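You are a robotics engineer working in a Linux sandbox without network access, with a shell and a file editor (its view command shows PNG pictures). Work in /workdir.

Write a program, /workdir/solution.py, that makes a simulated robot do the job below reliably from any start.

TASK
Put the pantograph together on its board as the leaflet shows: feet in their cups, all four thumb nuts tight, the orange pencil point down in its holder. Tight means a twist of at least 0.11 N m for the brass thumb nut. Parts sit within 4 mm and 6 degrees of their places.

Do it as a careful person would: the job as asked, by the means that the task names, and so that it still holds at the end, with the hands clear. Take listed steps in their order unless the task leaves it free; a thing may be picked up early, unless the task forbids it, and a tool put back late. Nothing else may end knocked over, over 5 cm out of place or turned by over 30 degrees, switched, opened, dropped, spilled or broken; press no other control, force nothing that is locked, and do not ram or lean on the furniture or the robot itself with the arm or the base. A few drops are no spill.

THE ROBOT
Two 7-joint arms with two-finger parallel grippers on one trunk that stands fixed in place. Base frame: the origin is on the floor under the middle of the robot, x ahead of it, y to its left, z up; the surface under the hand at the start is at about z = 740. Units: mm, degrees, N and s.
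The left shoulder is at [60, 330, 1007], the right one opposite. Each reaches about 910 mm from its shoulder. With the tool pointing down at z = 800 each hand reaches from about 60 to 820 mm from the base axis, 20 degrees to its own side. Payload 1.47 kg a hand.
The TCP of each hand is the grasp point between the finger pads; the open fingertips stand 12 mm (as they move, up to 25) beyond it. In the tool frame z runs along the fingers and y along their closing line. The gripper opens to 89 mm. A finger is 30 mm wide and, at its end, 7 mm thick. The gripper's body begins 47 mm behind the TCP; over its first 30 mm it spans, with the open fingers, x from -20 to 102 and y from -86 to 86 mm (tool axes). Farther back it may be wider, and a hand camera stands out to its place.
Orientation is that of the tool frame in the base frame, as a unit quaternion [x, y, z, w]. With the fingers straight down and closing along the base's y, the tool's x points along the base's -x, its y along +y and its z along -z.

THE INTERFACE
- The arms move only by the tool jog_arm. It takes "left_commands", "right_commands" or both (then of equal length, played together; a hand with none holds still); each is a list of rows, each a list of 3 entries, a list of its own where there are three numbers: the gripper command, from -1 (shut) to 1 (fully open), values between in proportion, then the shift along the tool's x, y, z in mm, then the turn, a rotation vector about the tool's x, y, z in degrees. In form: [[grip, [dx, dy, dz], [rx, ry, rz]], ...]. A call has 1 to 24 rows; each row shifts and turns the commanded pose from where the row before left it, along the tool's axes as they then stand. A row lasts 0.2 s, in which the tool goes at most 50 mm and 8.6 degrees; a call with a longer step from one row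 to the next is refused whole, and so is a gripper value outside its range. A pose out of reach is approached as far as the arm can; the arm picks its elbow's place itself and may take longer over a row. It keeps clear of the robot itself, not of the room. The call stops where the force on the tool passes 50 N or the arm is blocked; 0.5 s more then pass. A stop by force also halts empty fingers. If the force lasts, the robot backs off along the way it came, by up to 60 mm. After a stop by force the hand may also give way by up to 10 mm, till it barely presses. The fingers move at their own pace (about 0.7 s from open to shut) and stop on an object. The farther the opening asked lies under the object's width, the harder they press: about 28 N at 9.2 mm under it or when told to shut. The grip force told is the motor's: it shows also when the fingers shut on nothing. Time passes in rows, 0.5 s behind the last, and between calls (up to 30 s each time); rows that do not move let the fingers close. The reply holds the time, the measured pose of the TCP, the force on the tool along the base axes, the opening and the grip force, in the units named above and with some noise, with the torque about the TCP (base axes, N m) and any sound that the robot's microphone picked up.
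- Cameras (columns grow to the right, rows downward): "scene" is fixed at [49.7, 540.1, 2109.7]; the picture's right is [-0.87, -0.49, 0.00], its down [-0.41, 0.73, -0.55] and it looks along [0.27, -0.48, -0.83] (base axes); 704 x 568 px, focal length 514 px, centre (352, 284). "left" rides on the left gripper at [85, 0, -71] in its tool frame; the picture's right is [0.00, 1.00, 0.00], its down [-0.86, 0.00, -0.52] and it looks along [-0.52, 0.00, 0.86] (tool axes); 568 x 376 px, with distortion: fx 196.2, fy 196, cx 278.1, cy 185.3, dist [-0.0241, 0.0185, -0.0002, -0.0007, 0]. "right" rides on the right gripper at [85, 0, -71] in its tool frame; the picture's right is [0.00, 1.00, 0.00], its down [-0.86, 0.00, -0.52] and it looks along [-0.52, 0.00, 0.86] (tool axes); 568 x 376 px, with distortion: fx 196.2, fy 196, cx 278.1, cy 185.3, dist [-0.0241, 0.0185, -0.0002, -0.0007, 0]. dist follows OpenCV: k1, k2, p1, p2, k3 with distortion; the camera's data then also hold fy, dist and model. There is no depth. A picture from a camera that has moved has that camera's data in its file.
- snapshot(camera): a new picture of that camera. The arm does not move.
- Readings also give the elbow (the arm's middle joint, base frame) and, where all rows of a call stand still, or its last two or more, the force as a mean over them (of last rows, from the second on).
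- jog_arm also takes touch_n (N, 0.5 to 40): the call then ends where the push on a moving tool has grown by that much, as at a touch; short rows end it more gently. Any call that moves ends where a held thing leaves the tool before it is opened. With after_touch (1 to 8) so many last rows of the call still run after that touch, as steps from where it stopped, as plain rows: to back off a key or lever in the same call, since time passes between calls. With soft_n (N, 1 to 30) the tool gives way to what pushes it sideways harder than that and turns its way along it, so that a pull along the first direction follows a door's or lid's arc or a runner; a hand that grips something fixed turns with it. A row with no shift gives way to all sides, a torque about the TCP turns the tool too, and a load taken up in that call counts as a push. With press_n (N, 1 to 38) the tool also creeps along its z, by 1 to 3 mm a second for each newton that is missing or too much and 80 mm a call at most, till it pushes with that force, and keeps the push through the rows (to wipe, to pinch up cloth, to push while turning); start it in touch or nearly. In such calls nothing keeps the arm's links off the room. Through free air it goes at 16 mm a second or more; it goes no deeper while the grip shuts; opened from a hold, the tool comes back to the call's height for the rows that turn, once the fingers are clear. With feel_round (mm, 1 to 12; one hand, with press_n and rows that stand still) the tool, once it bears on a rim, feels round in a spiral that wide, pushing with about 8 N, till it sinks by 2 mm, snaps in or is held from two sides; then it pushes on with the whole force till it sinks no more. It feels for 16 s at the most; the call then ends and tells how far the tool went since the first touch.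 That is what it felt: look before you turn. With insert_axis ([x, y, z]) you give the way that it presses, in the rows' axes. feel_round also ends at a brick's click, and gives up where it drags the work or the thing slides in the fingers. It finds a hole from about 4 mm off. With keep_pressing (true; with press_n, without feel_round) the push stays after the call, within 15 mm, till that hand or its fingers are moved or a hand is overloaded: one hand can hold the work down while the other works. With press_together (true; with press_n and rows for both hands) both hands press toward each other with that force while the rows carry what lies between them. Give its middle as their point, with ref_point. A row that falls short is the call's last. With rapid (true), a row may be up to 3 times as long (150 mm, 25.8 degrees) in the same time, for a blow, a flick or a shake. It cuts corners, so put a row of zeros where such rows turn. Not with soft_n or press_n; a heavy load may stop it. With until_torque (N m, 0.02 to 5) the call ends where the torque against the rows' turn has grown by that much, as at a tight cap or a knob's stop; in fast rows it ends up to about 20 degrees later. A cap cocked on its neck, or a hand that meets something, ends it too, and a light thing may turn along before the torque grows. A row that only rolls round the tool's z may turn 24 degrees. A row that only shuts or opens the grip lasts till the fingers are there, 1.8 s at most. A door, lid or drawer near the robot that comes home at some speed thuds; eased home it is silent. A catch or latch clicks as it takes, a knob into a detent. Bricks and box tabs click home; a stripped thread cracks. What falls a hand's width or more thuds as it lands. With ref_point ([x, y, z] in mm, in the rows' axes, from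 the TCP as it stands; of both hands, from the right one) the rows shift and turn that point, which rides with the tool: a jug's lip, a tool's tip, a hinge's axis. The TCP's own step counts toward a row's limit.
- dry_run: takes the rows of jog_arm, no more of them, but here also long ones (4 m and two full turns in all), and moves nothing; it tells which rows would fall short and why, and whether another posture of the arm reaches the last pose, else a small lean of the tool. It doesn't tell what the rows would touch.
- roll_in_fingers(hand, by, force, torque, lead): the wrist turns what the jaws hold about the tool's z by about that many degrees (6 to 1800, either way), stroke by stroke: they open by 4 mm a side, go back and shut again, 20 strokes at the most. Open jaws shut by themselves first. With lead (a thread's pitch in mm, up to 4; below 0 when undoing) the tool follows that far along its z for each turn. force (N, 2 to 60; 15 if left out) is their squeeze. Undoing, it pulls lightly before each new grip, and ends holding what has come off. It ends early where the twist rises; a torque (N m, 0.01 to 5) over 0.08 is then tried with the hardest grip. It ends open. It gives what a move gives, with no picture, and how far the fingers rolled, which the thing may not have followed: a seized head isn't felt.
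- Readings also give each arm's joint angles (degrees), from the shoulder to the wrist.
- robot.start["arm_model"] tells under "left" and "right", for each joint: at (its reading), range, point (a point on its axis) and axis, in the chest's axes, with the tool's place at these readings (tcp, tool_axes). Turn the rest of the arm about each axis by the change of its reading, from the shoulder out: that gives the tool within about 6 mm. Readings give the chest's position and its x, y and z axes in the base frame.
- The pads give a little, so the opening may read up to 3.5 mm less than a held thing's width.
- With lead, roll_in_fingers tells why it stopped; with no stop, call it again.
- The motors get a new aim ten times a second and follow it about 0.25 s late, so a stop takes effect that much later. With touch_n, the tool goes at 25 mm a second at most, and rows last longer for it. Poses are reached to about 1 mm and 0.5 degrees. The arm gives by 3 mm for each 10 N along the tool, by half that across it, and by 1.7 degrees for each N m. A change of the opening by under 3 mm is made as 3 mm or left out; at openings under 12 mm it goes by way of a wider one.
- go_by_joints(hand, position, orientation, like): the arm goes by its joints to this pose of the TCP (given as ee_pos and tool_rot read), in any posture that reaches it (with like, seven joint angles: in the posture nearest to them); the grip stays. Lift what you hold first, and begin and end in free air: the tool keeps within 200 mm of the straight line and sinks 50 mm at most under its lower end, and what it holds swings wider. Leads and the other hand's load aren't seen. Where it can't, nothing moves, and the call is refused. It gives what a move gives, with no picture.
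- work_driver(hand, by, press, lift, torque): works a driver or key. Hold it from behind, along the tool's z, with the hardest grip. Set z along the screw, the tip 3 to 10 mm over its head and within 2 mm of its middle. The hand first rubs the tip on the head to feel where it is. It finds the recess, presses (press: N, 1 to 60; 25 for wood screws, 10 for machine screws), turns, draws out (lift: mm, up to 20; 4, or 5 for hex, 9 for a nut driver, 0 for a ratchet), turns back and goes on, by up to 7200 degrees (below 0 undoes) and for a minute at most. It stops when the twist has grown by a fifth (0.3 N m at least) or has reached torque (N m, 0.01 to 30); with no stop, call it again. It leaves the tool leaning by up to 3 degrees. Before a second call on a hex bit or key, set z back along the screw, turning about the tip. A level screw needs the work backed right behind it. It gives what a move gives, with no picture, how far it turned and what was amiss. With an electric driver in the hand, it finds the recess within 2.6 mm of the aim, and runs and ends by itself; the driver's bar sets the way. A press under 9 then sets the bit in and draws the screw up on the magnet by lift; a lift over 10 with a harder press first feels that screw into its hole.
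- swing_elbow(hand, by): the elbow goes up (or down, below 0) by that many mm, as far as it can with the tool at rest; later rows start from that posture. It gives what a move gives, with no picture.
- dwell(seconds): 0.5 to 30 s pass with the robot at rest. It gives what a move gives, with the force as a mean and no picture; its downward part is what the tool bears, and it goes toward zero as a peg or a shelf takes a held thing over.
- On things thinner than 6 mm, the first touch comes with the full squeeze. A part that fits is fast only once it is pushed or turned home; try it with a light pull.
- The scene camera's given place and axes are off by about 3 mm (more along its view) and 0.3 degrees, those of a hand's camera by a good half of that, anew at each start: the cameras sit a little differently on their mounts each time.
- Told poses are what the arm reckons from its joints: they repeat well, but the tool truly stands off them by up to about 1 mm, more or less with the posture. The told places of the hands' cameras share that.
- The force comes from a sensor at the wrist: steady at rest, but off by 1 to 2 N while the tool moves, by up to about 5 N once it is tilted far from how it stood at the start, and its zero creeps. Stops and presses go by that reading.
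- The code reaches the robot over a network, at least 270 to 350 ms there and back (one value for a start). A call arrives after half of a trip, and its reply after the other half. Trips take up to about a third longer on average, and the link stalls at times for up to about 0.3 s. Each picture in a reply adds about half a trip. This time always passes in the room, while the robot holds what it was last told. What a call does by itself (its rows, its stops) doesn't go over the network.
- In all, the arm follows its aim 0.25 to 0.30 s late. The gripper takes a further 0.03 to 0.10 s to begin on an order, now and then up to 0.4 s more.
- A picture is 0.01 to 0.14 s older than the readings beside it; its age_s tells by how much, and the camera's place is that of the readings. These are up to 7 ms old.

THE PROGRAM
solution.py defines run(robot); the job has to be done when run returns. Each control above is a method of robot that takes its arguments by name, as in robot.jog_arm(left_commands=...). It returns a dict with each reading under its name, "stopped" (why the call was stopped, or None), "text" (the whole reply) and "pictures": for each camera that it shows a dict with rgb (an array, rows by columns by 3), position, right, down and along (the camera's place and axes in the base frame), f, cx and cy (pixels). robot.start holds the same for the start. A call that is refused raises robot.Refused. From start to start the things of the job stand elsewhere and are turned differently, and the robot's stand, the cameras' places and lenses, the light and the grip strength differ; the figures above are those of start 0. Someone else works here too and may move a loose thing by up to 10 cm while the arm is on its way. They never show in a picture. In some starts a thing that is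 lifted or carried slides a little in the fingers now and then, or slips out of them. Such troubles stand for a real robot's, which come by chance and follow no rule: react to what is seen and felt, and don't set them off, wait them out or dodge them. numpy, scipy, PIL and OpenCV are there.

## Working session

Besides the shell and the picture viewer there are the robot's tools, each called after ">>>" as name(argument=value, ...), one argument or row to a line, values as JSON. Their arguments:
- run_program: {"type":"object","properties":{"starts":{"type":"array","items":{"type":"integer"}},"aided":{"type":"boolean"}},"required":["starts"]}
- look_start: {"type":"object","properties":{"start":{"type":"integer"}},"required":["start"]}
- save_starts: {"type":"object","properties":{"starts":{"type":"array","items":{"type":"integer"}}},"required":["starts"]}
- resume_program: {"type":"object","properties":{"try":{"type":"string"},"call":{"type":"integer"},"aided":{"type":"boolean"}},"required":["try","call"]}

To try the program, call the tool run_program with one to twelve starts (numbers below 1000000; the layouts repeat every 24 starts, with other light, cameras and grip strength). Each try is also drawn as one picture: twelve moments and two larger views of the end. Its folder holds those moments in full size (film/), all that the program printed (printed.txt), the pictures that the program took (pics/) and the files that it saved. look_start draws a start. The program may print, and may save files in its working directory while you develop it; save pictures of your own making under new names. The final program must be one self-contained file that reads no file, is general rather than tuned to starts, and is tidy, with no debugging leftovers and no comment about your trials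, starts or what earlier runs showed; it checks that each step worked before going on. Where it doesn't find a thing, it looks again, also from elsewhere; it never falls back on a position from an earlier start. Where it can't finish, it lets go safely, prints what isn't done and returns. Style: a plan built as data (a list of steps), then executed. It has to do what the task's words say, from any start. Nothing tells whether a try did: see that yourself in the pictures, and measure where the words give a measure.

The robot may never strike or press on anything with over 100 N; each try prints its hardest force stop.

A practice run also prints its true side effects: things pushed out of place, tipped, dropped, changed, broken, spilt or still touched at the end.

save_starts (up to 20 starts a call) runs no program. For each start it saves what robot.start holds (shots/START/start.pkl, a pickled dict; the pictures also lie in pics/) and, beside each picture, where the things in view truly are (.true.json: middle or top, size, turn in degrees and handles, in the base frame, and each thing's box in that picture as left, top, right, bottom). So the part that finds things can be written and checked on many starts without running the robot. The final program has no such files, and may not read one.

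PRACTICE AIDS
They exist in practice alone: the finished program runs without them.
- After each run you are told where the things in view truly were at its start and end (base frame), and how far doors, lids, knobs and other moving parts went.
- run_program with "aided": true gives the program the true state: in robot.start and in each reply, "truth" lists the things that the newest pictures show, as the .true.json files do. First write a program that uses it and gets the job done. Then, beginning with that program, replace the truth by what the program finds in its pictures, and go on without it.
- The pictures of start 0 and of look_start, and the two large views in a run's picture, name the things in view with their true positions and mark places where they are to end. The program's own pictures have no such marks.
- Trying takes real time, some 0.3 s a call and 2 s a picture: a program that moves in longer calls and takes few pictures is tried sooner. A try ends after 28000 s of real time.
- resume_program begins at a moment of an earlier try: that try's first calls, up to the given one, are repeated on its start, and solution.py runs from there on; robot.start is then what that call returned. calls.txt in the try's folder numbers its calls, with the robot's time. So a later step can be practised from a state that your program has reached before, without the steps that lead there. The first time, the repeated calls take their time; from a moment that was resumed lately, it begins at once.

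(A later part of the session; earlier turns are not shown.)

```bash
cd /workdir && cat src/35_plan.py src/40_arm.py
```

```text
# ---------------------------------------------------------------- choosing grips

class Relief:
    """The heights of everything on the table: as they are, grown sideways by three margins, and shrunk."""

    ORIGIN, STEP = FIELD[0, 0], 1.5

    def __init__(self, things, backdrop):
        self.top = cv2.resize(backdrop, None, fx=CELL / self.STEP, fy=CELL / self.STEP)
        solids = [thing.pose(piece.points) for thing in things for piece in thing.kind.solids]
        for points in sorted(solids, key=lambda points: points[:, 2].max()):
            hull = cv2.convexHull(np.round((points[:, :2] - self.ORIGIN) / self.STEP * 8).astype(np.int32))
            cv2.fillConvexPoly(self.top, hull, float(points[:, 2].max()), shift=3)
        self.tight, self.easy, self.wide = (cv2.dilate(self.top, disc(size)) for size in (3, 9, 21))
        self.firm = cv2.erode(self.top, disc(13))

    def height(self, points, layer):
        cells = np.rint((points[..., :2] - self.ORIGIN) / self.STEP).astype(int)
        return layer[np.clip(cells[..., 1], 0, layer.shape[0] - 1), np.clip(cells[..., 0], 0, layer.shape[1] - 1)]

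    def gap(self, poses, points, layer):
        """For each pose, how far the lowest of the points it carries stands above that layer."""
        gaps = [np.zeros(0)]
        for first in range(0, len(poses.p), 200):
            placed = poses[first:first + 200](points)
            gaps.append(np.min(placed[..., 2] - self.height(placed, layer), -1))
        return np.concatenate(gaps)

    def crowding(self, tools, opening):
        """How tight it is for a hand to come down to each of these poses; infinite where it cannot."""
        cost = np.zeros(len(tools.p))
        fingers, rest = hand_points(round(opening))
        for points, layer, need, price in ((fingers, self.tight, 1.2, np.inf), (rest, self.easy, 4.0, np.inf),
                                           (fingers, self.easy, 1.2, 2.0), (rest, self.wide, 12.0, 1.5)):
            left = np.isfinite(cost)
            cost[left] += np.where(self.gap(tools[left], points, layer) < need, price, 0.0)
        return cost


def awkwardness(side, tools, openings, relief=None, lift=35.0):
    """The cost of working at each of these tool poses; without a relief, that of the reach alone."""
    cost = np.where(tools.R[..., 2, 2] < -0.3, 1.5 * (1.0 + tools.R[..., 2, 2]), np.inf)
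    for height, share in ((0.0, 1.0), (lift, 0.3)):
        left = np.isfinite(cost)
        cost[left] += share * strain(side, tools[left].raised(height))
    for opening in np.unique(openings) if relief else ():
        left = np.isfinite(cost) & (openings == opening)
        cost[left] += relief.crowding(tools[left], opening)
    return cost


class Grips:
    """The ways of holding a kind of thing, as tool poses in its frame, and of putting it down for a new grip.

    Each of `ways` holds a tool pose, the width held, a price, and a further price for seating the thing so.
    `twins` are the turns about its z that leave it looking the same. Each of `rests` holds the turn
    in which it is let go, the turn in which it then comes to lie, and a price. `lift` takes it out of its seat.
    """

    def __init__(self, kind, ways, twins, play, rests, lift=24.0):
        tools, figures = stack([way[0] for way in ways]), np.array([way[1:] for way in ways], float)
        fits = ~inside(tools.inverse()(kind.points), hand_boxes(figures[:, 0].max() + play)[6:], 3.0)
        self.tools, (self.widths, self.prices, self.preferences) = tools[fits], figures[fits].T
        self.family = np.unique(np.round(self.tools.R.reshape(-1, 9), 2) + 0.0, axis=0, return_inverse=True)[1].ravel()
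        self.kind, self.openings, self.rests, self.lift = kind, self.widths + play, rests, lift
        self.twins = stack([spun(UP * angle) for angle in twins])

    def costs(self, side, pose, relief, among=slice(None)):
        """For each grip its least cost on the thing lying so, and the tool pose that gives it."""
        tools = (pose @ self.twins)[:, None] @ self.tools[among]
        cost = awkwardness(side, tools, self.openings[among], relief, self.lift + 11.0)
        best = cost.argmin(0), np.arange(cost.shape[1])
        return cost[best], tools[best]

    def shortlist(self, cost):
        """The cheapest possible grip of each slant."""
        order = np.argsort(cost)[:np.isfinite(cost).sum()]
        return order[np.unique(self.family[order], return_index=True)[1]]

    def lying(self, places, vector):
        """The thing turned so and resting on each of these places."""
        R = turn(vector)
        middle = R @ (self.kind.corners.max(0) + self.kind.corners.min(0)) / 2.0
        return places @ Pose((-middle[0], -middle[1], -(self.kind.corners @ R[2]).min()), R)

    def free_places(self, relief, vector):
        """Level places with room for the thing to lie in that turn, and a price for being near an edge."""
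        spots = np.array(list(itertools.product(np.arange(530.0, 860.0, 12.0), np.arange(-420.0, 481.0, 20.0), [0.0])))
        spots[:, 2] = relief.height(spots, relief.top)
        spots = spots[(spots[:, 2] > TABLE - 0.1) & (spots[:, 2] < BOARD_TOP + 0.1)]
        yaws = stack([spun(UP * yaw) for yaw in range(0, 360, 10)])
        places = Pose(np.repeat(spots, len(yaws.p), 0), np.tile(yaws.R, (len(spots), 1, 1)))
        body = self.lying(Pose(), vector)(self.kind.corners)
        footing = body[body[:, 2] < 1.5] * [1, 1, 0]
        footing = footing[np.unique(np.argmax(footing @ ring(1.0, 0.0, count=8).T, 0))]
        for layer in (relief.firm, relief.easy):
            places = places[np.all(abs(relief.height(places(footing), layer) - places.p[:, 2:]) < 0.5, 1)]
        places = places[relief.gap(places, self.lying(Pose(), vector)(self.kind.points), relief.easy) > -3.0]
        around = ring(26.0, 0.0, count=8)[:, None] + footing
        return places, 2.0 * np.mean(abs(relief.height(places(around.reshape(-1, 3)), relief.top) - places.p[:, 2:]) > 0.5, 1)

    def cheapest(self, costs, poses, relief):
        """For each pose of the thing: the least cost with one of the grips priced in `costs`, its hand and its number."""
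        best = np.full(len(poses.p), np.inf), np.full(len(poses.p), "right"), np.zeros(len(poses.p), int)
        for side, cost in costs.items():
            some = self.shortlist(cost)
            if len(some):
                total = cost[some] + awkwardness(side, poses[:, None] @ self.tools[some], self.openings[some], relief)
                better = total.min(1) < best[0]
                for old, new in zip(best, (total.min(1), np.full(len(better), side), some[total.argmin(1)])):
                    old[better] = new[better]
        return best

    def off_the_ground(self, vector):
        """Which grips keep the fingertips above the ground while the thing lies in that turn."""
        tools = self.lying(Pose(), vector) @ self.tools
        return (tools(box((-15, 15), (0,), (finger_tip(22.0),)))[..., 2].min(1) > 1.3) & (tools.R[:, 2, 2] < -0.3)

    def relay(self, relief, picks, wanted):
        """The best place to put the thing down on the way: cost, hand, grip and the pose to let go in.

        Where no wanted grip can be had from there, one that comes nearer to it from above will do.
        """
        best = (np.inf, None, None, None)
        further = 30.0 + self.prices + np.degrees(np.arccos(np.clip(-self.tools.R[:, 2, 2], -1.0, 1.0))) / 3.0
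        for released, settled, price in self.rests:
            puts = {side: np.where(self.off_the_ground(released), cost + self.prices, np.inf) for side, cost in picks.items()}
            takes = {side: np.where(self.off_the_ground(settled), np.minimum(cost, further), np.inf) for side, cost in wanted.items()}
            if price + min(map(np.min, puts.values())) + min(map(np.min, takes.values())) >= best[0]:
                continue
            places, total = self.free_places(relief, settled)
            edges = total + np.linalg.norm(places.p - MIDDLE, axis=1) / 300.0
            for keep, detail in ((1500, None), (60, relief)):
                chosen = np.argsort(total if detail else edges)[:keep]
                places, edges = places[chosen], edges[chosen]
                first, sides, grips = self.cheapest(puts, self.lying(places, released), detail)
                twins = self.twins[::max(1, len(self.twins.p) // 4)]
                second = np.min([self.cheapest(takes, self.lying(places, settled) @ twins[k], detail)[0] for k in range(len(twins.p))], 0)
                total = price + edges + first + np.minimum(second, 120.0)
            if len(total) and total.min() < best[0]:
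                k = total.argmin()
                best = (total[k], str(sides[k]), grips[k], self.lying(places[k], released))
        return best

    def free_place(self, relief, side, number):
        """A pose in which that hand can let go of the thing from that grip."""
        only = np.where(np.arange(len(self.prices)) == number, 0.0, np.inf)
        pose = self.relay(relief, {side: only}, {side: self.prices + 30.0 * (1.0 + self.tools.R[:, 2, 2])})[3]
        if pose is None:
            raise Trouble(f"there is no room to put the {self.kind.name} down")
        return pose


def best_push(thing, with_it, without_it, whims):
    """A hand, its pose behind a thing and the shift that takes the thing into the open; `whims` prices each way."""
    body, ways = thing.pose(thing.kind.corners), ring(1.0, 0.0, count=len(whims))
    middle, ground = body.mean(0), body[:, 2].min()
    paths, around = body + 18.0 * ways[:, None], middle + 40.0 * ways[:, None] + np.vstack([12.0 * ways, 28.0 * ways])
    prices = whims + 30.0 * np.mean(without_it.height(paths, without_it.top) > paths[..., 2] + 2.0, 1)
    prices += np.clip(without_it.height(around, without_it.top) - ground, 0.0, 12.0).mean(1)
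    prices += np.linalg.norm(middle + 40.0 * ways - MIDDLE, axis=1) / 30.0
    hands = stack([pinch(np.zeros(3), attitude(azimuth, lean), -15.0 * np.sign(lean), 0.0)
                   for azimuth in range(0, 360, 20) for lean in (-20, 0, 20, 35, 50)])
    stands = [(behind, 3.0, with_it, behind / 10.0) for behind in (20.0, 26.0, 34.0)]
    stands += [(5.0, body[:, 2].max() - middle[2], without_it, 12.0)]           # no room behind it: hook it from above
    best = (np.inf,)
    for side, (way, price), (behind, high, relief, extra) in itertools.product(SHOULDER, zip(ways, prices), stands):
        if price + extra < best[0]:
            starts, shift = hands.shifted(middle - behind * way + high * UP), (behind + 22.0) * way
            costs = price + extra + awkwardness(side, starts, 0.0, relief)
            costs += sum(awkwardness(side, starts.shifted(share * shift), 0.0, without_it) for share in (0.5, 1.0)) / 2.0
            if costs.min() < best[0]:
                best = (costs.min(), side, starts[costs.argmin()], shift)
    if len(best) == 1:
        raise Trouble(f"no hand can get at the {thing.kind.name}")
    return best[1:]


def pinch(point, R, across, deep):
    """The tool pose that has a point that far across its pads and that far behind the fingertips."""
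    return Pose(point - R @ [across, 0.0, finger_tip(22.0) - deep], R)


def covered(tool, first, second):
    """The share of a line that lies between the pads."""
    line = tool.inverse()(np.linspace(first, second, 12))
    return np.mean((abs(line[:, 0]) < 14.0) & (line[:, 2] < finger_tip(24.0) - 1.0))


def peg_grips(x, width, top, roll=0.0):
    """Grips with a corner of the pads on a stud or the holder, by which a bar that lies on its side is rolled over."""
    for way, lean, sign, short in itertools.product((90, -90), range(50, 76, 5), (1, -1), (-2.0, 0.0, 1.5, 3.0, 4.5)):
        corner = np.array([x, 0.0, 4.5]) - sign * short * heading(way)
        tool = pinch(corner, attitude(way, sign * lean), -15.0 * sign, 0.0)
        share = covered(tool, (x, 0, 4), (x, 0, top))
        if share > 0.4:
            yield spun([roll, 0, 0]) @ tool, width, 1.0 + 8.0 * (1.0 - share), np.inf


def bar_grips(kind, best_place, bulges, pegs=(), pitch=0.0):
    ways = [way for peg in pegs for way in peg_grips(*peg)]
    for place, way, lean in itertools.product(np.arange(24.0 - kind.half, kind.half - 23.0, 8.0), (0, 180), range(-20, 56, 5)):
        R, slant = attitude(way, lean), math.radians(abs(lean))
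        for roll, width, depth in ((0, 20, 9), (0, 20, 5), (0, 20, 1.5), (180, 20, 9), (180, 20, 2), (90, 6, 6), (-90, 6, 6)):
            length = min(30.0, (depth + 2.0) * 2.0 / max(math.sin(2.0 * slant), 0.01))
            if length > (6.0 if kind is YELLOW else 12.0) and all(abs(place - x) > 30.0 for x in bulges) and (roll == 0 or lean % 10 == 0):
                tip = np.array([place, 0.0, 15.0 * math.sin(slant) - depth])
                price = ((place - best_place) / 55.0) ** 2 + (30.0 - length) / 12.0 + 2.0 * (depth < 3) + ((lean - 15) / 35.0) ** 2
                ways.append((spun([roll, 0, 0]) @ pinch(tip, R, 0.0, 0.0), width, price, 0.0))
    upright = (0.0, pitch, 0.0)
    rests = [((roll, pitch, 0.0), upright, abs(roll) / 3.0) for roll in (0, 10, -10, 20, -20)]
    rests += [((roll, 0.0, 0.0), (roll, 0.0, 0.0), 10.0) for roll in (90, -90)]
    return Grips(kind, ways, (0, 180) if kind is YELLOW else (0,), 14.0, rests)


def pencil_grips():
    ways = [(pinch(UP * height, attitude(0, lean), 0.0, deep), 10, (lean / 50.0) ** 2 + 1.0 + (92.0 - height) / 30.0 - deep / 12.0, 0.0)
            for height, lean, deep in itertools.product((92, 75, 60), range(-110, 111, 10), (12, 7, 3))]
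    ways += [(pinch(UP * height, attitude(0, lean), math.copysign(across, lean), 2.5), 10, 3.0 + (lean / 50.0) ** 2, 0.0)
             for height, lean, across in itertools.product((88, 70), range(-70, 71, 10), (8.0, 12.0))]
    return Grips(PENCIL, ways, range(0, 360, 15), 14.0, [((0, way, 0), (0, way, 0), 0.0) for way in (90, -90)], 48.0)


def nut_grips():
    """For seating, those are preferred in which the camera looks down the nut's axis."""
    ways = []
    for lean, across, deep in itertools.product(range(-180, 180, 5), (-11, -8, -4, 0, 4, 8, 11), (2, 4.5, 7, 10)):
        tool = pinch(np.zeros(3), attitude(0, lean), across, deep)
        share = covered(tool, -5.5 * UP, 5.5 * UP)
        if share > 0.55:
            ways.append((tool, 24, 5.0 * (1.0 - share) + (across / 12.0) ** 2 + 2.0 / deep, 4.0 * (1.0 - unit(tool(CAMERA_IN_TOOL))[2])))
    rests = [((0, tilt, 0), (0, 0, 0), (tilt / 10.0) ** 2) for tilt in (0, 10, -10, 20, -20)]
    rests += [((0, tilt * 1.1, 0), (0, tilt, 0), 10.0) for tilt in (90, -90)] + [((0, 180, 0), (0, 180, 0), 10.0)]
    return Grips(NUT, ways, range(0, 360, 15), 10.0, rests)


GRIPS = {RED: bar_grips(RED, 0.0, (0, 110), [(0, 5.8, 20)]), GREEN: bar_grips(GREEN, 0.0, (55,), [(55, 5.8, 20)]),
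         BLUE: bar_grips(BLUE, -45.0, (110,), [(110, 18, 17), (110, 18, 23, 180)], -4.9),
         YELLOW: bar_grips(YELLOW, 0.0, ()), PENCIL: pencil_grips(), NUT: nut_grips()}


# ---------------------------------------------------------------- moving

def pad_way(tool):
    """The way out of a grip: as near to straight up as the plane of the pads allows."""
    return unit(UP - tool.R[:, 1] * tool.R[2, 1])


def search_pattern(forward, spacing):
    """Level offsets to try one after the other: first none, and farthest along that way, in which the camera judges worst."""
    forward = unit(forward * [1.0, 1.0, 0.0])
    steps = ((0, 0), (-1, 0), (1, 0), (0, -1), (0, 1), (-2, 0), (2, 0), (-1, 1), (1, -1), (1, 1), (-1, -1))
    return [spacing * (along * forward + aside * np.cross(UP, forward)) for along, aside in steps]


class Arm:
    """One arm: turns wanted poses into rows and keeps its newest readings."""

    def __init__(self, robot, side):
        self.robot, self.side, self.model = robot, side, robot.start["arm_model"][side]
        self.asked, self.mount, self.zeros = 89.0, Pose(), np.zeros(7)
        self.read(robot.start)
        self.aim = self.tool

    def read(self, reply):
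        side = self.side
        self.reply = reply
        self.told = Pose(reply[side + "_ee_pos"], Rotation.from_quat(reply[side + "_tool_rot"]).as_matrix())
        self.force = np.array(reply[side + "_force"], float)
        self.torque = np.array(reply[side + "_ft_torque"], float)
        self.opening = float(reply[side + "_grip_width"])
        self.joints = np.array(reply[side + "_joint angles"], float)
        link, self.hinges = Pose(CHEST), []
        for point, axis, angle in zip(self.model["point"], unit(self.model["axis"]), self.joints - self.model["at"]):
            self.hinges.append((link(point), link.R @ axis))
            link = bent(link, self.hinges[-1:], [angle])
        self.tool = bent(self.told, self.hinges, self.zeros)

    def regauge(self, errors):
        """Allows for what pictures have shown of the camera's seat and of the joints' zeros."""
        self.mount, self.zeros = nudged(self.mount, errors[:6]), self.zeros + errors[6:]
        self.read(self.reply)

    def row(self, start, end):
        step = start.inverse() @ end
        return [float(np.clip(self.asked / 44.5 - 1.0, -1.0, 1.0)), step.p.tolist(), turn_of(step.R).tolist()]

    def send(self, rows, end, **options):
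        """Plays rows that lead to `end`; tells whether they all ran."""
        self.read(self.robot.jog_arm(**{self.side + "_commands": rows}, **options))
        self.aim = end
        self.resync()
        return not self.reply["stopped"]

    def follow(self, poses, **options):
        for first in range(0, len(poses), 24):
            batch = [self.aim] + poses[first:first + 24]
            if not self.send([self.row(a, b) for a, b in zip(batch, batch[1:])], batch[-1], **options):
                return False
        return True

    def line(self, start, goal, step=40.0):
        """Poses on the straight way, turning the way round that the wrist allows."""
        first = angles_of(start.R)
        change = wrap(angles_of(goal.R) - first)
        if abs(change[0]) > 40.0:
            outward = [bearing(pose.p - SHOULDER[self.side]) for pose in (start, goal)]
            spins = [wrap(angles_of(pose.R)[0] - way) for pose, way in zip((start, goal), outward)]
            change[0] = spins[1] - spins[0] + outward[1] - outward[0]
        count = max(1, math.ceil(np.linalg.norm(goal.p - start.p) / step), math.ceil(np.abs(change).sum() / 8.4))
        return [Pose(start.p + (goal.p - start.p) * i / count, attitude(*(first + change * i / count)))
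                for i in range(1, count + 1)]

    def move(self, goal, step=40.0, **options):
        return self.follow(self.line(self.aim, goal, step), **options)

    def travel(self, goal, relief, load=()):
        """Goes up, across and down to a pose, as low as the hand and the points it carries allow."""
        points = np.vstack([*hand_points(round(self.opening)), *load])
        least_bend = min(30.0, *posture(self.side, stack([self.aim, goal]))[2]) - 1.0
        height = min(self.aim.p[2], goal.p[2])
        for _ in range(8):
            up, over = (pose.raised(max(0.0, height - pose.p[2])) for pose in (self.aim, goal))
            across = [eased(self.side, pose, FULL_REACH, least_bend) for pose in [up] + self.line(up, over, 30.0)]
            lack = 12.0 - relief.gap(stack(across), points, relief.wide).min()
            if lack < 0.0 or height > 1000.0:
                break
            height += lack + 3.0
        poses = [self.aim]
        for pose in self.line(self.aim, across[0], 20.0) + across + self.line(across[-1], goal, 20.0):
            if np.linalg.norm(pose.p - poses[-1].p) > 0.01 or np.abs(pose.R - poses[-1].R).max() > 1e-4:
                poses += self.line(poses[-1], pose, 48.0)
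        twisted = np.cumsum(abs(np.diff(posture(self.side, stack(poses + [goal]))[1])))
        for stretch in np.unique(twisted // 45.0):
            part = [pose for pose, twist in zip(poses[1:] + [goal], twisted) if twist // 45.0 == stretch]
            if not self.follow(part) or self.correct(part[-1], 3.0) > 6.0:
                raise Trouble(f"the {self.side} hand did not get to {np.round(goal.p)}: {self.reply['stopped'] or 'out of reach'}")
            self.tidy()

    def jump(self, goal):
        """Goes by the joints, high over the table, into the posture with the elbow on top."""
        mirror = 1.0 if self.side == "right" else -1.0
        _, twist, bend, spin = posture(self.side, goal)
        like = [mirror * bearing(goal.p - SHOULDER[self.side]), 15.0, 0.0, 110.0, mirror * twist, bend, mirror * spin]
        self.read(self.robot.go_by_joints(hand=self.side, position=goal.p.tolist(), like=[float(angle) for angle in like],
                                          orientation=Rotation.from_matrix(goal.R).as_quat().tolist()))
        self.aim = goal
        self.resync()

    def resync(self):
        if self.reply["stopped"] or np.linalg.norm(self.tool.p - self.aim.p) > 6.0:
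            self.aim = self.tool

    def tidy(self):
        """Brings the elbow back on top: rows let it drift, until the shoulder runs out of travel."""
        aim = self.aim
        if 28.0 < abs(self.joints[2]) < 75.0 and self.joints[1] > 12.0:
            self.robot.swing_elbow(hand=self.side, by=250.0)
            self.rest()
            self.correct(aim, 2.0)
        elif abs(self.joints[2]) > 28.0:
            self.move(eased(self.side, aim.raised(max(0.0, SAFE_HEIGHT - aim.p[2]))))
            self.jump(self.aim)
            self.move(aim, 25.0)

    def correct(self, goal, within, tries=1):
        """Makes up for what the measured pose lacks of the goal; gives the distance that is left."""
        for _ in range(tries):
            if max(np.linalg.norm(goal.p - self.tool.p), 1.4 * np.linalg.norm(turn_of(goal.R @ self.tool.R.T))) < within:
                break
            self.aim = self.tool
            self.follow(self.line(self.aim, goal, 8.0) + [goal] * 3)
        return np.linalg.norm(goal.p - self.tool.p)

    def settle(self, goal, within=0.25, tries=4):
        self.follow(self.line(self.aim, goal, 8.0) + [goal] * 3)
        self.correct(goal, within, tries)

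    def lower(self, height, force=3.0):
        """Goes gently down to that height, on past what only rubs; gives the height at which the hand ends."""
        for _ in range(5):
            before = self.tool.p[2]
            if self.move(self.aim.raised(height - self.aim.p[2]), 1.5, touch_n=force) or before - self.tool.p[2] < 1.0:
                break
        return self.tool.p[2]

    def insert(self, goal, depth, spacing):
        """Comes down on a pose at the bottom of a fit that deep, trying round about; tells whether it got in."""
        for offset in search_pattern(goal.R[:, 0], spacing):
            self.settle(goal.shifted(offset).raised(depth + 3.0))
            left = self.lower(goal.p[2] - 2.5, 4.0) - goal.p[2]
            note("insert", offset, left, self.tool.p - goal.p, self.force)
            if left < 0.6 * depth:
                return True
            self.move(self.aim.raised(depth + 4.0 - left), 4.0)
        return False

    def swing_back(self, goal, held):
        """Goes back to a pose by turning about the upright axis of what stands between the fingers; gives the angle."""
        now, then = self.aim @ held, goal @ held
        angle = (then.yaw - now.yaw + 20.0) % 360.0 - 20.0
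        self.follow([now.shifted((then.p - now.p) * share) @ spun(UP * angle * share) @ held.inverse()
                     for share in np.linspace(0.0, 1.0, math.ceil(abs(angle) / 8.01) + 1)[1:]] + [goal])
        self.tidy()
        self.correct(goal, 1.1)
        return angle

    def grip(self, opening):
        self.asked = opening
        self.send([self.row(self.aim, self.aim)], self.aim)
        return self.opening

    def withdraw(self, opening):
        self.grip(opening)
        self.move(self.aim.shifted(30.0 * pad_way(self.tool)), 10.0, touch_n=8.0)

    def rest(self):
        self.read(self.robot.dwell(seconds=0.5))

    def look(self):
        self.rest()
        return View(self.robot.snapshot(camera=self.side)["pictures"][self.side], self)

    def facing(self, point, distance, swing, high, lean=0.0):
        """A tool pose that has the point `high` degrees above the middle of the picture, from about that far.

        The hand is spun by `swing` from having its camera outward, and leans outward as far as the reach asks.
        """
        for lean in np.arange(lean, lean + 31.0, 5.0):
            R = attitude(bearing(point - SHOULDER[self.side]), lean) @ turn(-UP * swing)
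            sight = R @ turn([0.0, high - CAMERA_TILT, 0.0]) @ UP
            tool = Pose(point - sight * distance - R @ CAMERA_IN_TOOL, R)
            if posture(self.side, tool)[0] < EASY_REACH:
                break
        return eased(self.side, tool)
```

```bash
cd /workdir && cat src/20_view.py src/30_find.py
```

```text
# ---------------------------------------------------------------- pictures

def ramp(value, low, high):
    return np.clip((value - low) / (high - low), 0.0, 1.0).astype(np.float32)


def tone_map(rgb, tone):
    """For each pixel, how much it looks like that material, from 0 to 1."""
    r, g, b = np.moveaxis(cv2.GaussianBlur(rgb, (0, 0), 0.7), -1, 0)
    if tone == "red":
        return ramp((r - g - abs(g - b)) / (r + 15), 0.05, 0.55)
    if tone == "green":
        return ramp((g - np.maximum(r, b)) / (g + 15), 0.05, 0.35)
    if tone == "blue":
        return ramp((b - np.maximum(r, g)) / (b + 15), 0.2, 0.42)
    if tone in ("brass", "yellow"):
        gold = ramp((g - b - 2 * np.maximum(0, g - 1.1 * r) - 2 * np.maximum(0, 0.55 * r - g)) / (g + 12), 0.28, 0.55)
        return gold if tone == "brass" else gold * ramp((g - b) / (r + 3), 0.55, 0.7)
    if tone == "reddish":
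        return ramp((r - g) / (r + 5), 0.25, 0.45)
    if tone == "orange":
        return ramp((r - g) / (r + 5), 0.35, 0.52) * ramp((g - b) / (r + 5), 0.08, 0.2)
    if tone == "wood":
        return ramp((r - b) / (r + 15), 0.08, 0.22)
    brightest = np.maximum(np.maximum(r, g), b)
    around = cv2.blur(cv2.dilate(brightest, np.ones((25, 25), np.uint8)), (25, 25))
    dark = 1.0 - ramp(brightest / (around + 1.0), 0.22, 0.55)
    if tone == "black":
        return dark
    colour = (brightest - np.minimum(np.minimum(r, g), b)) / (brightest + 15)
    return (1.0 - dark) * (1.0 - ramp(colour, 0.1, 0.2))


def within(hull, pixels):
    sides = np.roll(hull, -1, 0) - hull
    cross = sides[:, 0] * (pixels[:, 1:] - hull[:, 1]) - sides[:, 1] * (pixels[:, :1] - hull[:, 0])
    return np.all(cross >= 0, 1) | np.all(cross <= 0, 1)


class View:
    """One picture of a hand camera, with the place it was taken from."""

    def __init__(self, picture, arm):
        rgb = np.asarray(picture["rgb"], np.float32)
        grey = np.median(rgb[-18:-3, 230:330].reshape(-1, 3), 0) + 1.0
        self.rgb = rgb * (grey[1] / grey)
        axes = arm.told.R.T @ np.array([picture["right"], picture["down"], picture["along"]], float).T
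        self.pose = arm.tool @ Pose(CAMERA_IN_TOOL, Rotation.from_matrix(axes).as_matrix()) @ arm.mount
        self.focal = np.array([picture["f"], picture.get("fy", picture["f"])], float)
        self.centre = np.array([picture["cx"], picture["cy"]], float)
        self.dist = np.array(picture.get("dist", np.zeros(5)), float)
        self.tool, self.hinges, self.tones = arm.tool, arm.hinges, {}
        self.free = np.zeros(rgb.shape[:2], np.float32)
        self.free[3:-3, 3:-3] = 1.0
        y, tip = arm.opening / 2.0, finger_tip(arm.opening)
        link = np.vstack([box((-15, 15), (y, y + 18), (tip - 42,)), box((-15, 15), (y, y + 58), (-52,))])
        for corners in [box(*spans) for spans in finger_boxes(arm.opening)] + [link]:
            self.cover(arm.tool(corners))
            self.cover(arm.tool(corners * [1, -1, 1]))
        self.cover(arm.tool(box((-20, 20), (-62, 62), (-44, -68))))

    def normalised(self, points, pose=None):
        pose = pose or self.pose
        q = (np.asarray(points, float) - pose.p) @ pose.R
        return q[..., :2] / np.maximum(q[..., 2:], 1.0)

    def project(self, points, pose=None):
        n = self.normalised(points, pose)
        x, y = n[..., 0], n[..., 1]
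        k1, k2, p1, p2, k3 = self.dist
        r2 = np.minimum(x * x + y * y, 3.6)
        gain = 1.0 + r2 * (k1 + r2 * (k2 + r2 * k3))
        near = np.clip(n, -2.0, 2.0)
        across = 2 * near[..., 0] * near[..., 1]
        u = x * gain + p1 * across + p2 * (r2 + 2 * near[..., 0] ** 2)
        v = y * gain + p2 * across + p1 * (r2 + 2 * near[..., 1] ** 2)
        return np.clip(np.stack([u, v], -1) * self.focal + self.centre, -9000.0, 9000.0)

    def sample(self, pixels, image):
        pixels = np.asarray(pixels, np.float32)
        return cv2.remap(image, pixels[..., 0], pixels[..., 1], cv2.INTER_LINEAR)

    def at(self, points, image):
        return self.sample(self.project(points)[None], image)[0]

    def tone(self, name):
        if name not in self.tones:
            self.tones[name] = tone_map(self.rgb, name)
        return self.tones[name]

    def paint(self, image, points, value, margin=0):
        hull = cv2.convexHull(np.round(self.project(points)).astype(np.int32))
        cv2.fillConvexPoly(image, hull, value)
        if margin:
            cv2.polylines(image, [hull], True, value, 2 * margin)

    def cover(self, points, margin=3):
        """Leaves out the part of the picture that these points span."""
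        self.paint(self.free, points, 0.0, margin)

    def without(self, things):
        """The picture with these things left out."""
        view = copy.copy(self)
        view.free = self.free.copy()
        for thing in things:
            for piece in thing.kind.solids if thing.pose else ():
                view.cover(thing.pose(piece.points), 2)
        return view

    def from_tool(self):
        """The picture as placed in the tool's frame."""
        view = copy.copy(self)
        view.pose = self.tool.inverse() @ self.pose
        return view

    def silhouette(self, points):
        """Points all round the outline of a convex piece."""
        order = cv2.convexHull(self.normalised(points).astype(np.float32) * 200, returnPoints=False)[:, 0]
        corners = points[np.append(order, order[0])]
        way = np.append(0.0, np.cumsum(np.linalg.norm(np.diff(self.project(corners), axis=0), axis=1)))
        count = int(np.clip(way[-1] / 2.0, 16, 300))
        marks = np.arange(count) * way[-1] / count
        return np.stack([np.interp(marks, way, corners[:, k]) for k in range(3)], 1)

    def outlines(self, kind, pose):
        """For each piece, the visible points of its outline, their pixels and their outward directions."""
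        eye = pose.inverse()(self.pose.p)
        hulls = [(other, cv2.convexHull(self.project(pose(other.points)).astype(np.float32))[:, 0]) for other in kind.solids]
        for piece in kind.fitted:
            if piece.hole:
                points = piece.points[:32]
                middle = points.mean(0)
                if np.sign(middle[2]) * unit(eye - middle)[2] < 0.4:
                    continue
                wall_seen = np.sum((points - middle) * (eye - points), 1) < 0
                points = pose(np.where(wall_seen[:, None], piece.points[-32:], points))
            else:
                points = self.silhouette(pose(piece.points))
            pixels = self.project(points)
            normals = unit(np.roll(pixels, -1, 0) - np.roll(pixels, 1, 0) + 1e-9)[:, ::-1] * [1.0, -1.0]
            normals *= np.sign(np.sum(normals * (pixels - pixels.mean(0))))
            seen = self.sample(pixels[None], self.free)[0] > 0.99
            if piece.tone == "brass" and abs(unit(eye)[2]) > 0.89:      # seen this flat, its wall mirrors the ground
                seen &= abs(pose.inverse()(points)[:, 2] - (piece.high if eye[2] > 0 else piece.low)) < 1.2
            for other, hull in hulls if seen.sum() >= 4 else ():
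                in_front = (eye[2] > piece.high <= other.low + 0.01) or (eye[2] < piece.low >= other.high - 0.01)
                if other is not piece and (in_front or other.tone == piece.tone and not piece.hole):
                    seen &= ~within(hull, pixels + 1.5 * normals)
            if seen.sum() >= 4:
                yield piece, points[seen], pixels[seen], normals[seen]

    def edges(self, piece, ground, pixels, normals, reach):
        """Where along the normals the picture shows a piece's edge, in pixels, and how clearly."""
        steps = np.arange(-reach - 3.0, reach + 3.01, 0.5)
        lines = pixels[:, None] + steps[None, :, None] * normals[:, None]
        colour = self.sample(lines, self.rgb)
        if piece.tone == "other":
            usual = self.sample(lines[:, -4:], self.tone(ground)) > 0.5
            usual = np.median(colour[:, -4:][usual] if usual.any() else colour[:, -1], 0)
            tone = ramp(np.linalg.norm(colour - usual, axis=-1) / (np.linalg.norm(usual) + 15), 0.12, 0.45)
        else:
            tone = self.sample(lines, self.tone(piece.tone))
        fall = (tone[:, 3:-9] - tone[:, 9:-3]) * self.sample(lines, self.free)[:, 9:-3]
        best = np.argmax(fall * (1.0 - 0.3 * (steps[6:-6] / reach) ** 2), 1)
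        rows = np.arange(len(best))
        mix = np.array([[1.0, 0.5, 0.2], [-1.0, 0.5, 0.2], [0.0, -1.0, 0.2]], np.float32)
        offset = steps[6:-6][best]
        for _ in range(2):
            across = offset[:, None] + np.arange(-2.5, 2.51, 0.5)
            window = self.sample(pixels[:, None] + across[..., None] * normals[:, None], self.rgb) @ mix
            outside = window[:, -2:].mean(1)
            contrast = window[:, :2].mean(1) - outside
            share = np.einsum("nsc,nc->ns", window - outside[:, None], contrast) / (np.sum(contrast ** 2, 1)[:, None] + 1.0)
            offset = offset + np.clip(0.5 * np.clip(share[:, 1:-1], 0.0, 1.0).sum(1) - 2.25, -0.8, 0.8)
        return pixels + normals * offset[:, None], np.clip(fall[rows, best], 0.0, 1.0)


def nudged(pose, change):
    return pose @ Pose(change[:3], turn(change[3:6]))


def fit(kind, pose, views, slack, reaches=(6, 4, 2, 1.5), gauge=()):
    """Lays a model's outlines on the pictures; gives the pose and the share of them that is borne out.

    `slack` is how far each of the six freedoms may be expected to be off, in the thing's own axes. With `gauge`, the same
    for the camera on its mount and for the zeros of the arm's joints, those are fitted too and given as a third result.
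    """
    slack = np.concatenate([slack, [0.25], gauge]).astype(float)
    free = np.flatnonzero(slack > 1e-3)
    change, support = np.zeros(len(slack)), 0.0
    cameras = [view.pose for view in views]

    def gauged(view, camera, change):
        return bent(nudged(camera, change[7:13]), view.hinges, change[13:]) if gauge else camera

    for reach in reaches:
        now = nudged(pose, change)
        found = []
        for view, camera in zip(views, cameras):
            parts = [(now.inverse()(points), normals, *view.edges(piece, kind.tone, pixels, normals, reach),
                      np.full(len(points), float(not piece.hole and piece.tone != "other")))
                     for piece, points, pixels, normals in view.outlines(kind, now)]
            if parts:
                found.append((view, camera, *map(np.concatenate, zip(*parts))))
        if not found:
            break
        strength = np.concatenate([item[5] for item in found])
        weight = np.where(strength > 0.25, strength, 0.0)

        def misses(change):
            placed = nudged(pose, change)
            return np.concatenate([dot(view.project(placed(points), gauged(view, camera, change)) - goal, normals) + swells * change[6]
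                                   for view, camera, points, normals, goal, _, swells in found])

        miss = misses(change)
        slope = np.stack([(misses(change + step * 0.02) - miss) / 0.02 for step in np.eye(len(slack))[free]], 1)
        step = np.zeros(len(free))
        for scale in np.geomspace(reach, max(0.5, reach / 4.0), 5):
            trust = weight / (1.0 + ((miss + slope @ step) / scale) ** 2) ** 2
            prior = 1.0 / slack[free] ** 2
            step = -np.linalg.solve(slope.T * trust @ slope + np.diag(prior), slope.T * trust @ miss + prior * change[free])
        change[free] += step
        support = float(np.mean(np.minimum(1.0, 1.5 * weight) * np.exp(-(misses(change) / 1.2) ** 2)))
        support *= min(1.0, len(weight) / 24.0)
        for view, camera in zip(views, cameras):
            view.pose = gauged(view, camera, change)
    return (nudged(pose, change), support, change[7:]) if gauge else (nudged(pose, change), support)


# ---------------------------------------------------------------- finding things

CELL = 3.0
FIELD = np.stack(np.meshgrid(np.arange(430.0, 1030.0, CELL), np.arange(-640.0, 680.0, CELL)), -1)
PATCH = np.stack(np.meshgrid(np.arange(-40.0, 41.0), np.arange(-40.0, 41.0), [0.0]), -1)[:, :, 0]


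def disc(size):
    return cv2.getStructuringElement(cv2.MORPH_ELLIPSE, (size, size))


def seen_from_above(view, image, z):
    """A picture's values laid out on the level plane at that height, and where they are known."""
    pixels = view.project(np.dstack([FIELD, np.full(FIELD.shape[:2], z)]))
    free = view.sample(pixels, view.free)
    return view.sample(pixels, image) * free, free


def best_rectangles(evidence, length, width, rim, step):
    """For each yaw, the place where a rectangle of that size stands out most; best first."""
    half = int(math.hypot(length, width) / 2 / CELL + rim / CELL) + 1
    offsets = np.stack(np.meshgrid(*[np.arange(-half, half + 1) * CELL] * 2), -1)
    found = []
    for yaw in np.arange(0.0, 180.0, step):
        along, across = abs(offsets @ heading(yaw)[:2]), abs(offsets @ heading(yaw + 90)[:2])
        inside = (along < length / 2) & (across < width / 2)
        around = (along < length / 2 + rim) & (across < width / 2 + rim) & ~inside
        kernel = (inside / inside.sum() - 0.7 * around / around.sum()).astype(np.float32)
        _, score, _, (col, row) = cv2.minMaxLoc(cv2.filter2D(evidence, -1, kernel, borderType=cv2.BORDER_CONSTANT))
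        found.append((score, FIELD[row, col], yaw))
    return sorted(found, key=lambda item: -item[0])


def merged(views, tone, z):
    layers = [seen_from_above(view, view.tone(tone), z) for view in views]
    return sum(layer[0] for layer in layers) / np.maximum(sum(layer[1] for layer in layers), 0.5)


def likeness(views, points, tone):
    """How much the pictures show that tone at these points, where they show them."""
    free = np.array([view.at(points, view.free) for view in views])
    values = np.array([view.at(points, view.tone(tone)) for view in views])
    return float((free * values).sum() / (free.sum() + 0.2 * len(points)))


def find_board(kind, views):
    white = merged(views, "white", BOARD_TOP)
    _, (x, y), yaw = best_rectangles(white, 380.0, 250.0, 12.0, 2.0)[0]
    tries = []
    for way in (yaw, yaw + 180.0):
        pose, _ = fit(SHEET, flat(x, y, BOARD_TOP, way), views, (9, 9, 0, 0, 0, 3), (8, 4, 2))
        tries.append(fit(kind, pose, views, (3, 3, 0, 0, 0, 1), (4, 2, 1.5)))
    pose, support = max(tries, key=lambda item: item[1])
    return pose if support > 0.3 else None


def find_trays(views, board):
    """The wooden side boards left and right of the board."""
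    wood = merged(views, "wood", TRAY_TOP) * (FIELD[..., 0] > 500.0)
    trays = []
    for kind, sign in ((STAND_TRAY, 1.0), (RACK_TRAY, -1.0)):
        _, (x, y), yaw = best_rectangles(wood * (sign * (FIELD[..., 1] - board.p[1]) > 0), 280.0, 180.0, 12.0, 2.0)[0]
        trays.append(Thing(kind, fit(kind, flat(x, y, TRAY_TOP, wrap(2 * yaw) / 2), views, (6, 6, 0, 0, 0, 2), (5, 3, 2))[0]))
    return trays


def find_backdrop(views, board):
    """Heights over the field: the table, a little less past its edges, and the leaflet leaning back behind the board."""
    local = abs(board.inverse()(np.dstack([FIELD, np.zeros(FIELD.shape[:2])])))
    outside = np.maximum(local[..., 0] - 190.0, local[..., 1] - 125.0)
    colour = np.dstack([sum(seen_from_above(view, view.rgb[..., k].copy(), TABLE)[0] for view in views) for k in range(3)])
    hue = colour / (colour.sum(-1, keepdims=True) + 1.0)
    usual = np.median(hue[(outside > 6.0) & (outside < 30.0)], 0)
    table = cv2.morphologyEx((np.linalg.norm(hue - usual, axis=-1) < 0.035).astype(np.uint8), cv2.MORPH_OPEN, disc(7))
    cv2.fillConvexPoly(table, cv2.convexHull(cv2.findNonZero(table | (outside < 0.0))), 1)
    paper = (merged(views, "white", TABLE) > 0.5) & (outside > 15.0) & (FIELD[..., 0] > board.p[0] + 100.0)
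    behind = np.cumsum(np.maximum.accumulate(cv2.morphologyEx(paper.astype(np.uint8), cv2.MORPH_OPEN, disc(5)), 1), 1) * CELL
    return (TABLE - 1.0 + table + np.minimum(3.0 * behind, 270.0)).astype(np.float32)


def on_ray(view, point, z):
    return view.pose.p + (point - view.pose.p) * (z - view.pose.p[2]) / (point[2] - view.pose.p[2])


def dark_parts_shown(kind, pose, views):
    """How dark the pictures are where a bar's feet or pencil holder would show beside its body."""
    total = count = 0.0
    for view in views:
        region = np.zeros_like(view.free)
        for piece in kind.solids:
            if piece.tone == "black":
                view.paint(region, pose(piece.points), 1.0)
        view.paint(region, pose(kind.fitted[0].points), 0.0, 1)
        region *= view.free
        total, count = total + (region * view.tone("black")).sum(), count + region.sum()
    return total / (count + 10.0)


def best_fit(kind, guesses, views, slack, bonus=lambda pose: 0.0):
    """The best of several guesses at a thing's pose, refined, and how well the pictures bear it out."""
    tries = [(0.0, guess, 0.0) for guess in guesses]
    for keep, reaches in ((len(tries), (6, 4)), (4, (4, 3, 2, 1.5))):
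        fits = [fit(kind, pose, views, slack, reaches) for _, pose, _ in tries[:keep]]
        tries = sorted(((support + bonus(pose), pose, support) for pose, support in fits), key=lambda item: -item[0])
    return tries[0][1:]


def showing(views, point, count):
    """The nearest few pictures that show a point."""
    views = [view for view in views if view.at([point], view.free)[0] > 0.5]
    return sorted(views, key=lambda view: np.linalg.norm(view.pose.p - point))[:count]


def find_rod(views, tone, half, width):
    """The pose, x along it, of a long thing of that tone that lies about level."""
    line = np.linspace(-half + 6, half - 6, 24)[:, None] * [1.0, 0.0, 0.0]
    sightings = [(0.15, None)]
    for view in views:
        evidence, _ = seen_from_above(view, view.tone(tone), 765.0)
        if evidence.sum() > width * half / 30.0:
            _, (x, y), yaw = best_rectangles(evidence, 2.0 * half, width, 12.0, 3.0)[0]
            for z in np.arange(TABLE + 4.0, TABLE + 48.0, 4.0):
                pose = Pose(on_ray(view, np.array([x, y, 765.0]), z), turn(UP * yaw))
                sightings.append((likeness(views, pose(line), tone), pose))
    pose = max(sightings, key=lambda item: item[0])[1]
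    if pose is None:
        return None
    shifts = np.arange(-half - 80.0, half + 81.0, 2.0)
    line = pose(shifts[:, None] * [1.0, 0.0, 0.0])
    shown = np.array([view.at(line, view.free) > 0.9 for view in views])
    values = np.where(shown, [view.at(line, view.tone(tone)) for view in views], 0.0)
    evidence = (values.max(0) + values.sum(0) / np.maximum(shown.sum(0), 1) - 0.6) * shown.any(0)
    return pose @ Pose([shifts[np.argmax(np.convolve(evidence, np.ones(round(half) + 1), "same"))], 0.0, 0.0])


def find_bar(kind, views):
    pose = find_rod(views, kind.tone, kind.half, 18.0)
    if pose is None:
        return None
    views = showing(views, pose.p, 4)
    turns = [(0.0, 0.0)] if kind is YELLOW else [(way, roll) for way in (0, 180) for roll in (0, 100, -100, 180)]
    shifts = (0.0, 10.0, 20.0) if kind is BLUE else (0.0,)
    guesses = [pose @ spun(UP * way) @ Pose([shift, 0, 0], turn([roll, 0, 0])) for way, roll in turns for shift in shifts]
    pose, support = best_fit(kind, guesses, views, (8, 6, 6, 4, 5, 4),
                             lambda pose: 0.5 * dark_parts_shown(kind, pose, views) + 0.05 * pose.R[2, 2])
    return pose if support > 0.3 else None


def find_pencil(views):
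    """The pencil's pose: its point, with z toward the blunt end."""
    standing = np.min([merged(views, "orange", z) for z in (808.0, 824.0, 840.0)], 0)
    _, score, _, (col, row) = cv2.minMaxLoc(cv2.GaussianBlur(standing, (0, 0), 1.0))
    if score > 0.15:
        guesses = [Pose((*FIELD[row, col], TRAY_TOP))]
    else:
        lying = find_rod(views, "orange", 46.0, 10.0)
        if lying is None:
            return None
        guesses = [lying @ Pose(R=turn([0, way, 0])) @ Pose(-60.0 * UP) for way in (90.0, -90.0)]
    pose, support = best_fit(PENCIL, guesses, showing(views, guesses[0](80.0 * UP), 4), (4, 4, 2, 3, 3, 0))
    return pose if support > 0.3 else None


def brass_spots(views, z):
    """Places at that height that look like a thumb nut, each with how clearly."""
    total = weight = 0.0
    for view in views:
        brass, free = seen_from_above(view, view.tone("brass"), z)
        nearness = (1.0 + np.sum((FIELD - view.pose.p[:2]) ** 2, -1) / 200.0 ** 2) ** -2
        total, weight = total + nearness * brass, weight + nearness * free
    brass = (total / (weight + 0.05)).astype(np.float32)
    score = cv2.GaussianBlur(brass, (0, 0), 2.0) - 0.7 * cv2.GaussianBlur(brass, (0, 0), 7.0)
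    for _ in range(8):
        _, best, _, (col, row) = cv2.minMaxLoc(score)
        if best > 0.15:
            yield best, np.array([*FIELD[row, col], z])
        cv2.circle(score, (col, row), 6, 0.0, -1)


def find_nut(views, spot):
    """The pose of the nut near a spot, from close pictures; z points away from its collar."""
    rays = []
    for view in views:
        region = np.zeros_like(view.free)
        view.paint(region, spot + lathe((17, -10), (17, 10)), 1.0)
        weight = view.sample(view.project(spot + PATCH), view.tone("brass") * view.free * region)
        if weight.sum() > 60.0:
            way = unit(spot + np.tensordot(weight, PATCH, 2) / weight.sum() - view.pose.p)
            rays.append((np.eye(3) - np.outer(way, way), view.pose.p))
    if len(rays) < 2:
        return None
    middle = np.linalg.solve(sum(across for across, _ in rays) + 0.02 * np.eye(3),
                             sum(across @ eye for across, eye in rays) + 0.02 * spot)
    turns = [np.zeros(3), heading(0) * 180.0] + [heading(way) * tilt for tilt in (30, 60, 90, 130) for way in range(0, 360, 45)]
    pose, support = best_fit(NUT, [Pose(middle, turn(vector)) for vector in turns], views, (4, 4, 4, 12, 12, 0))
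    return pose if support > 0.4 else None
```

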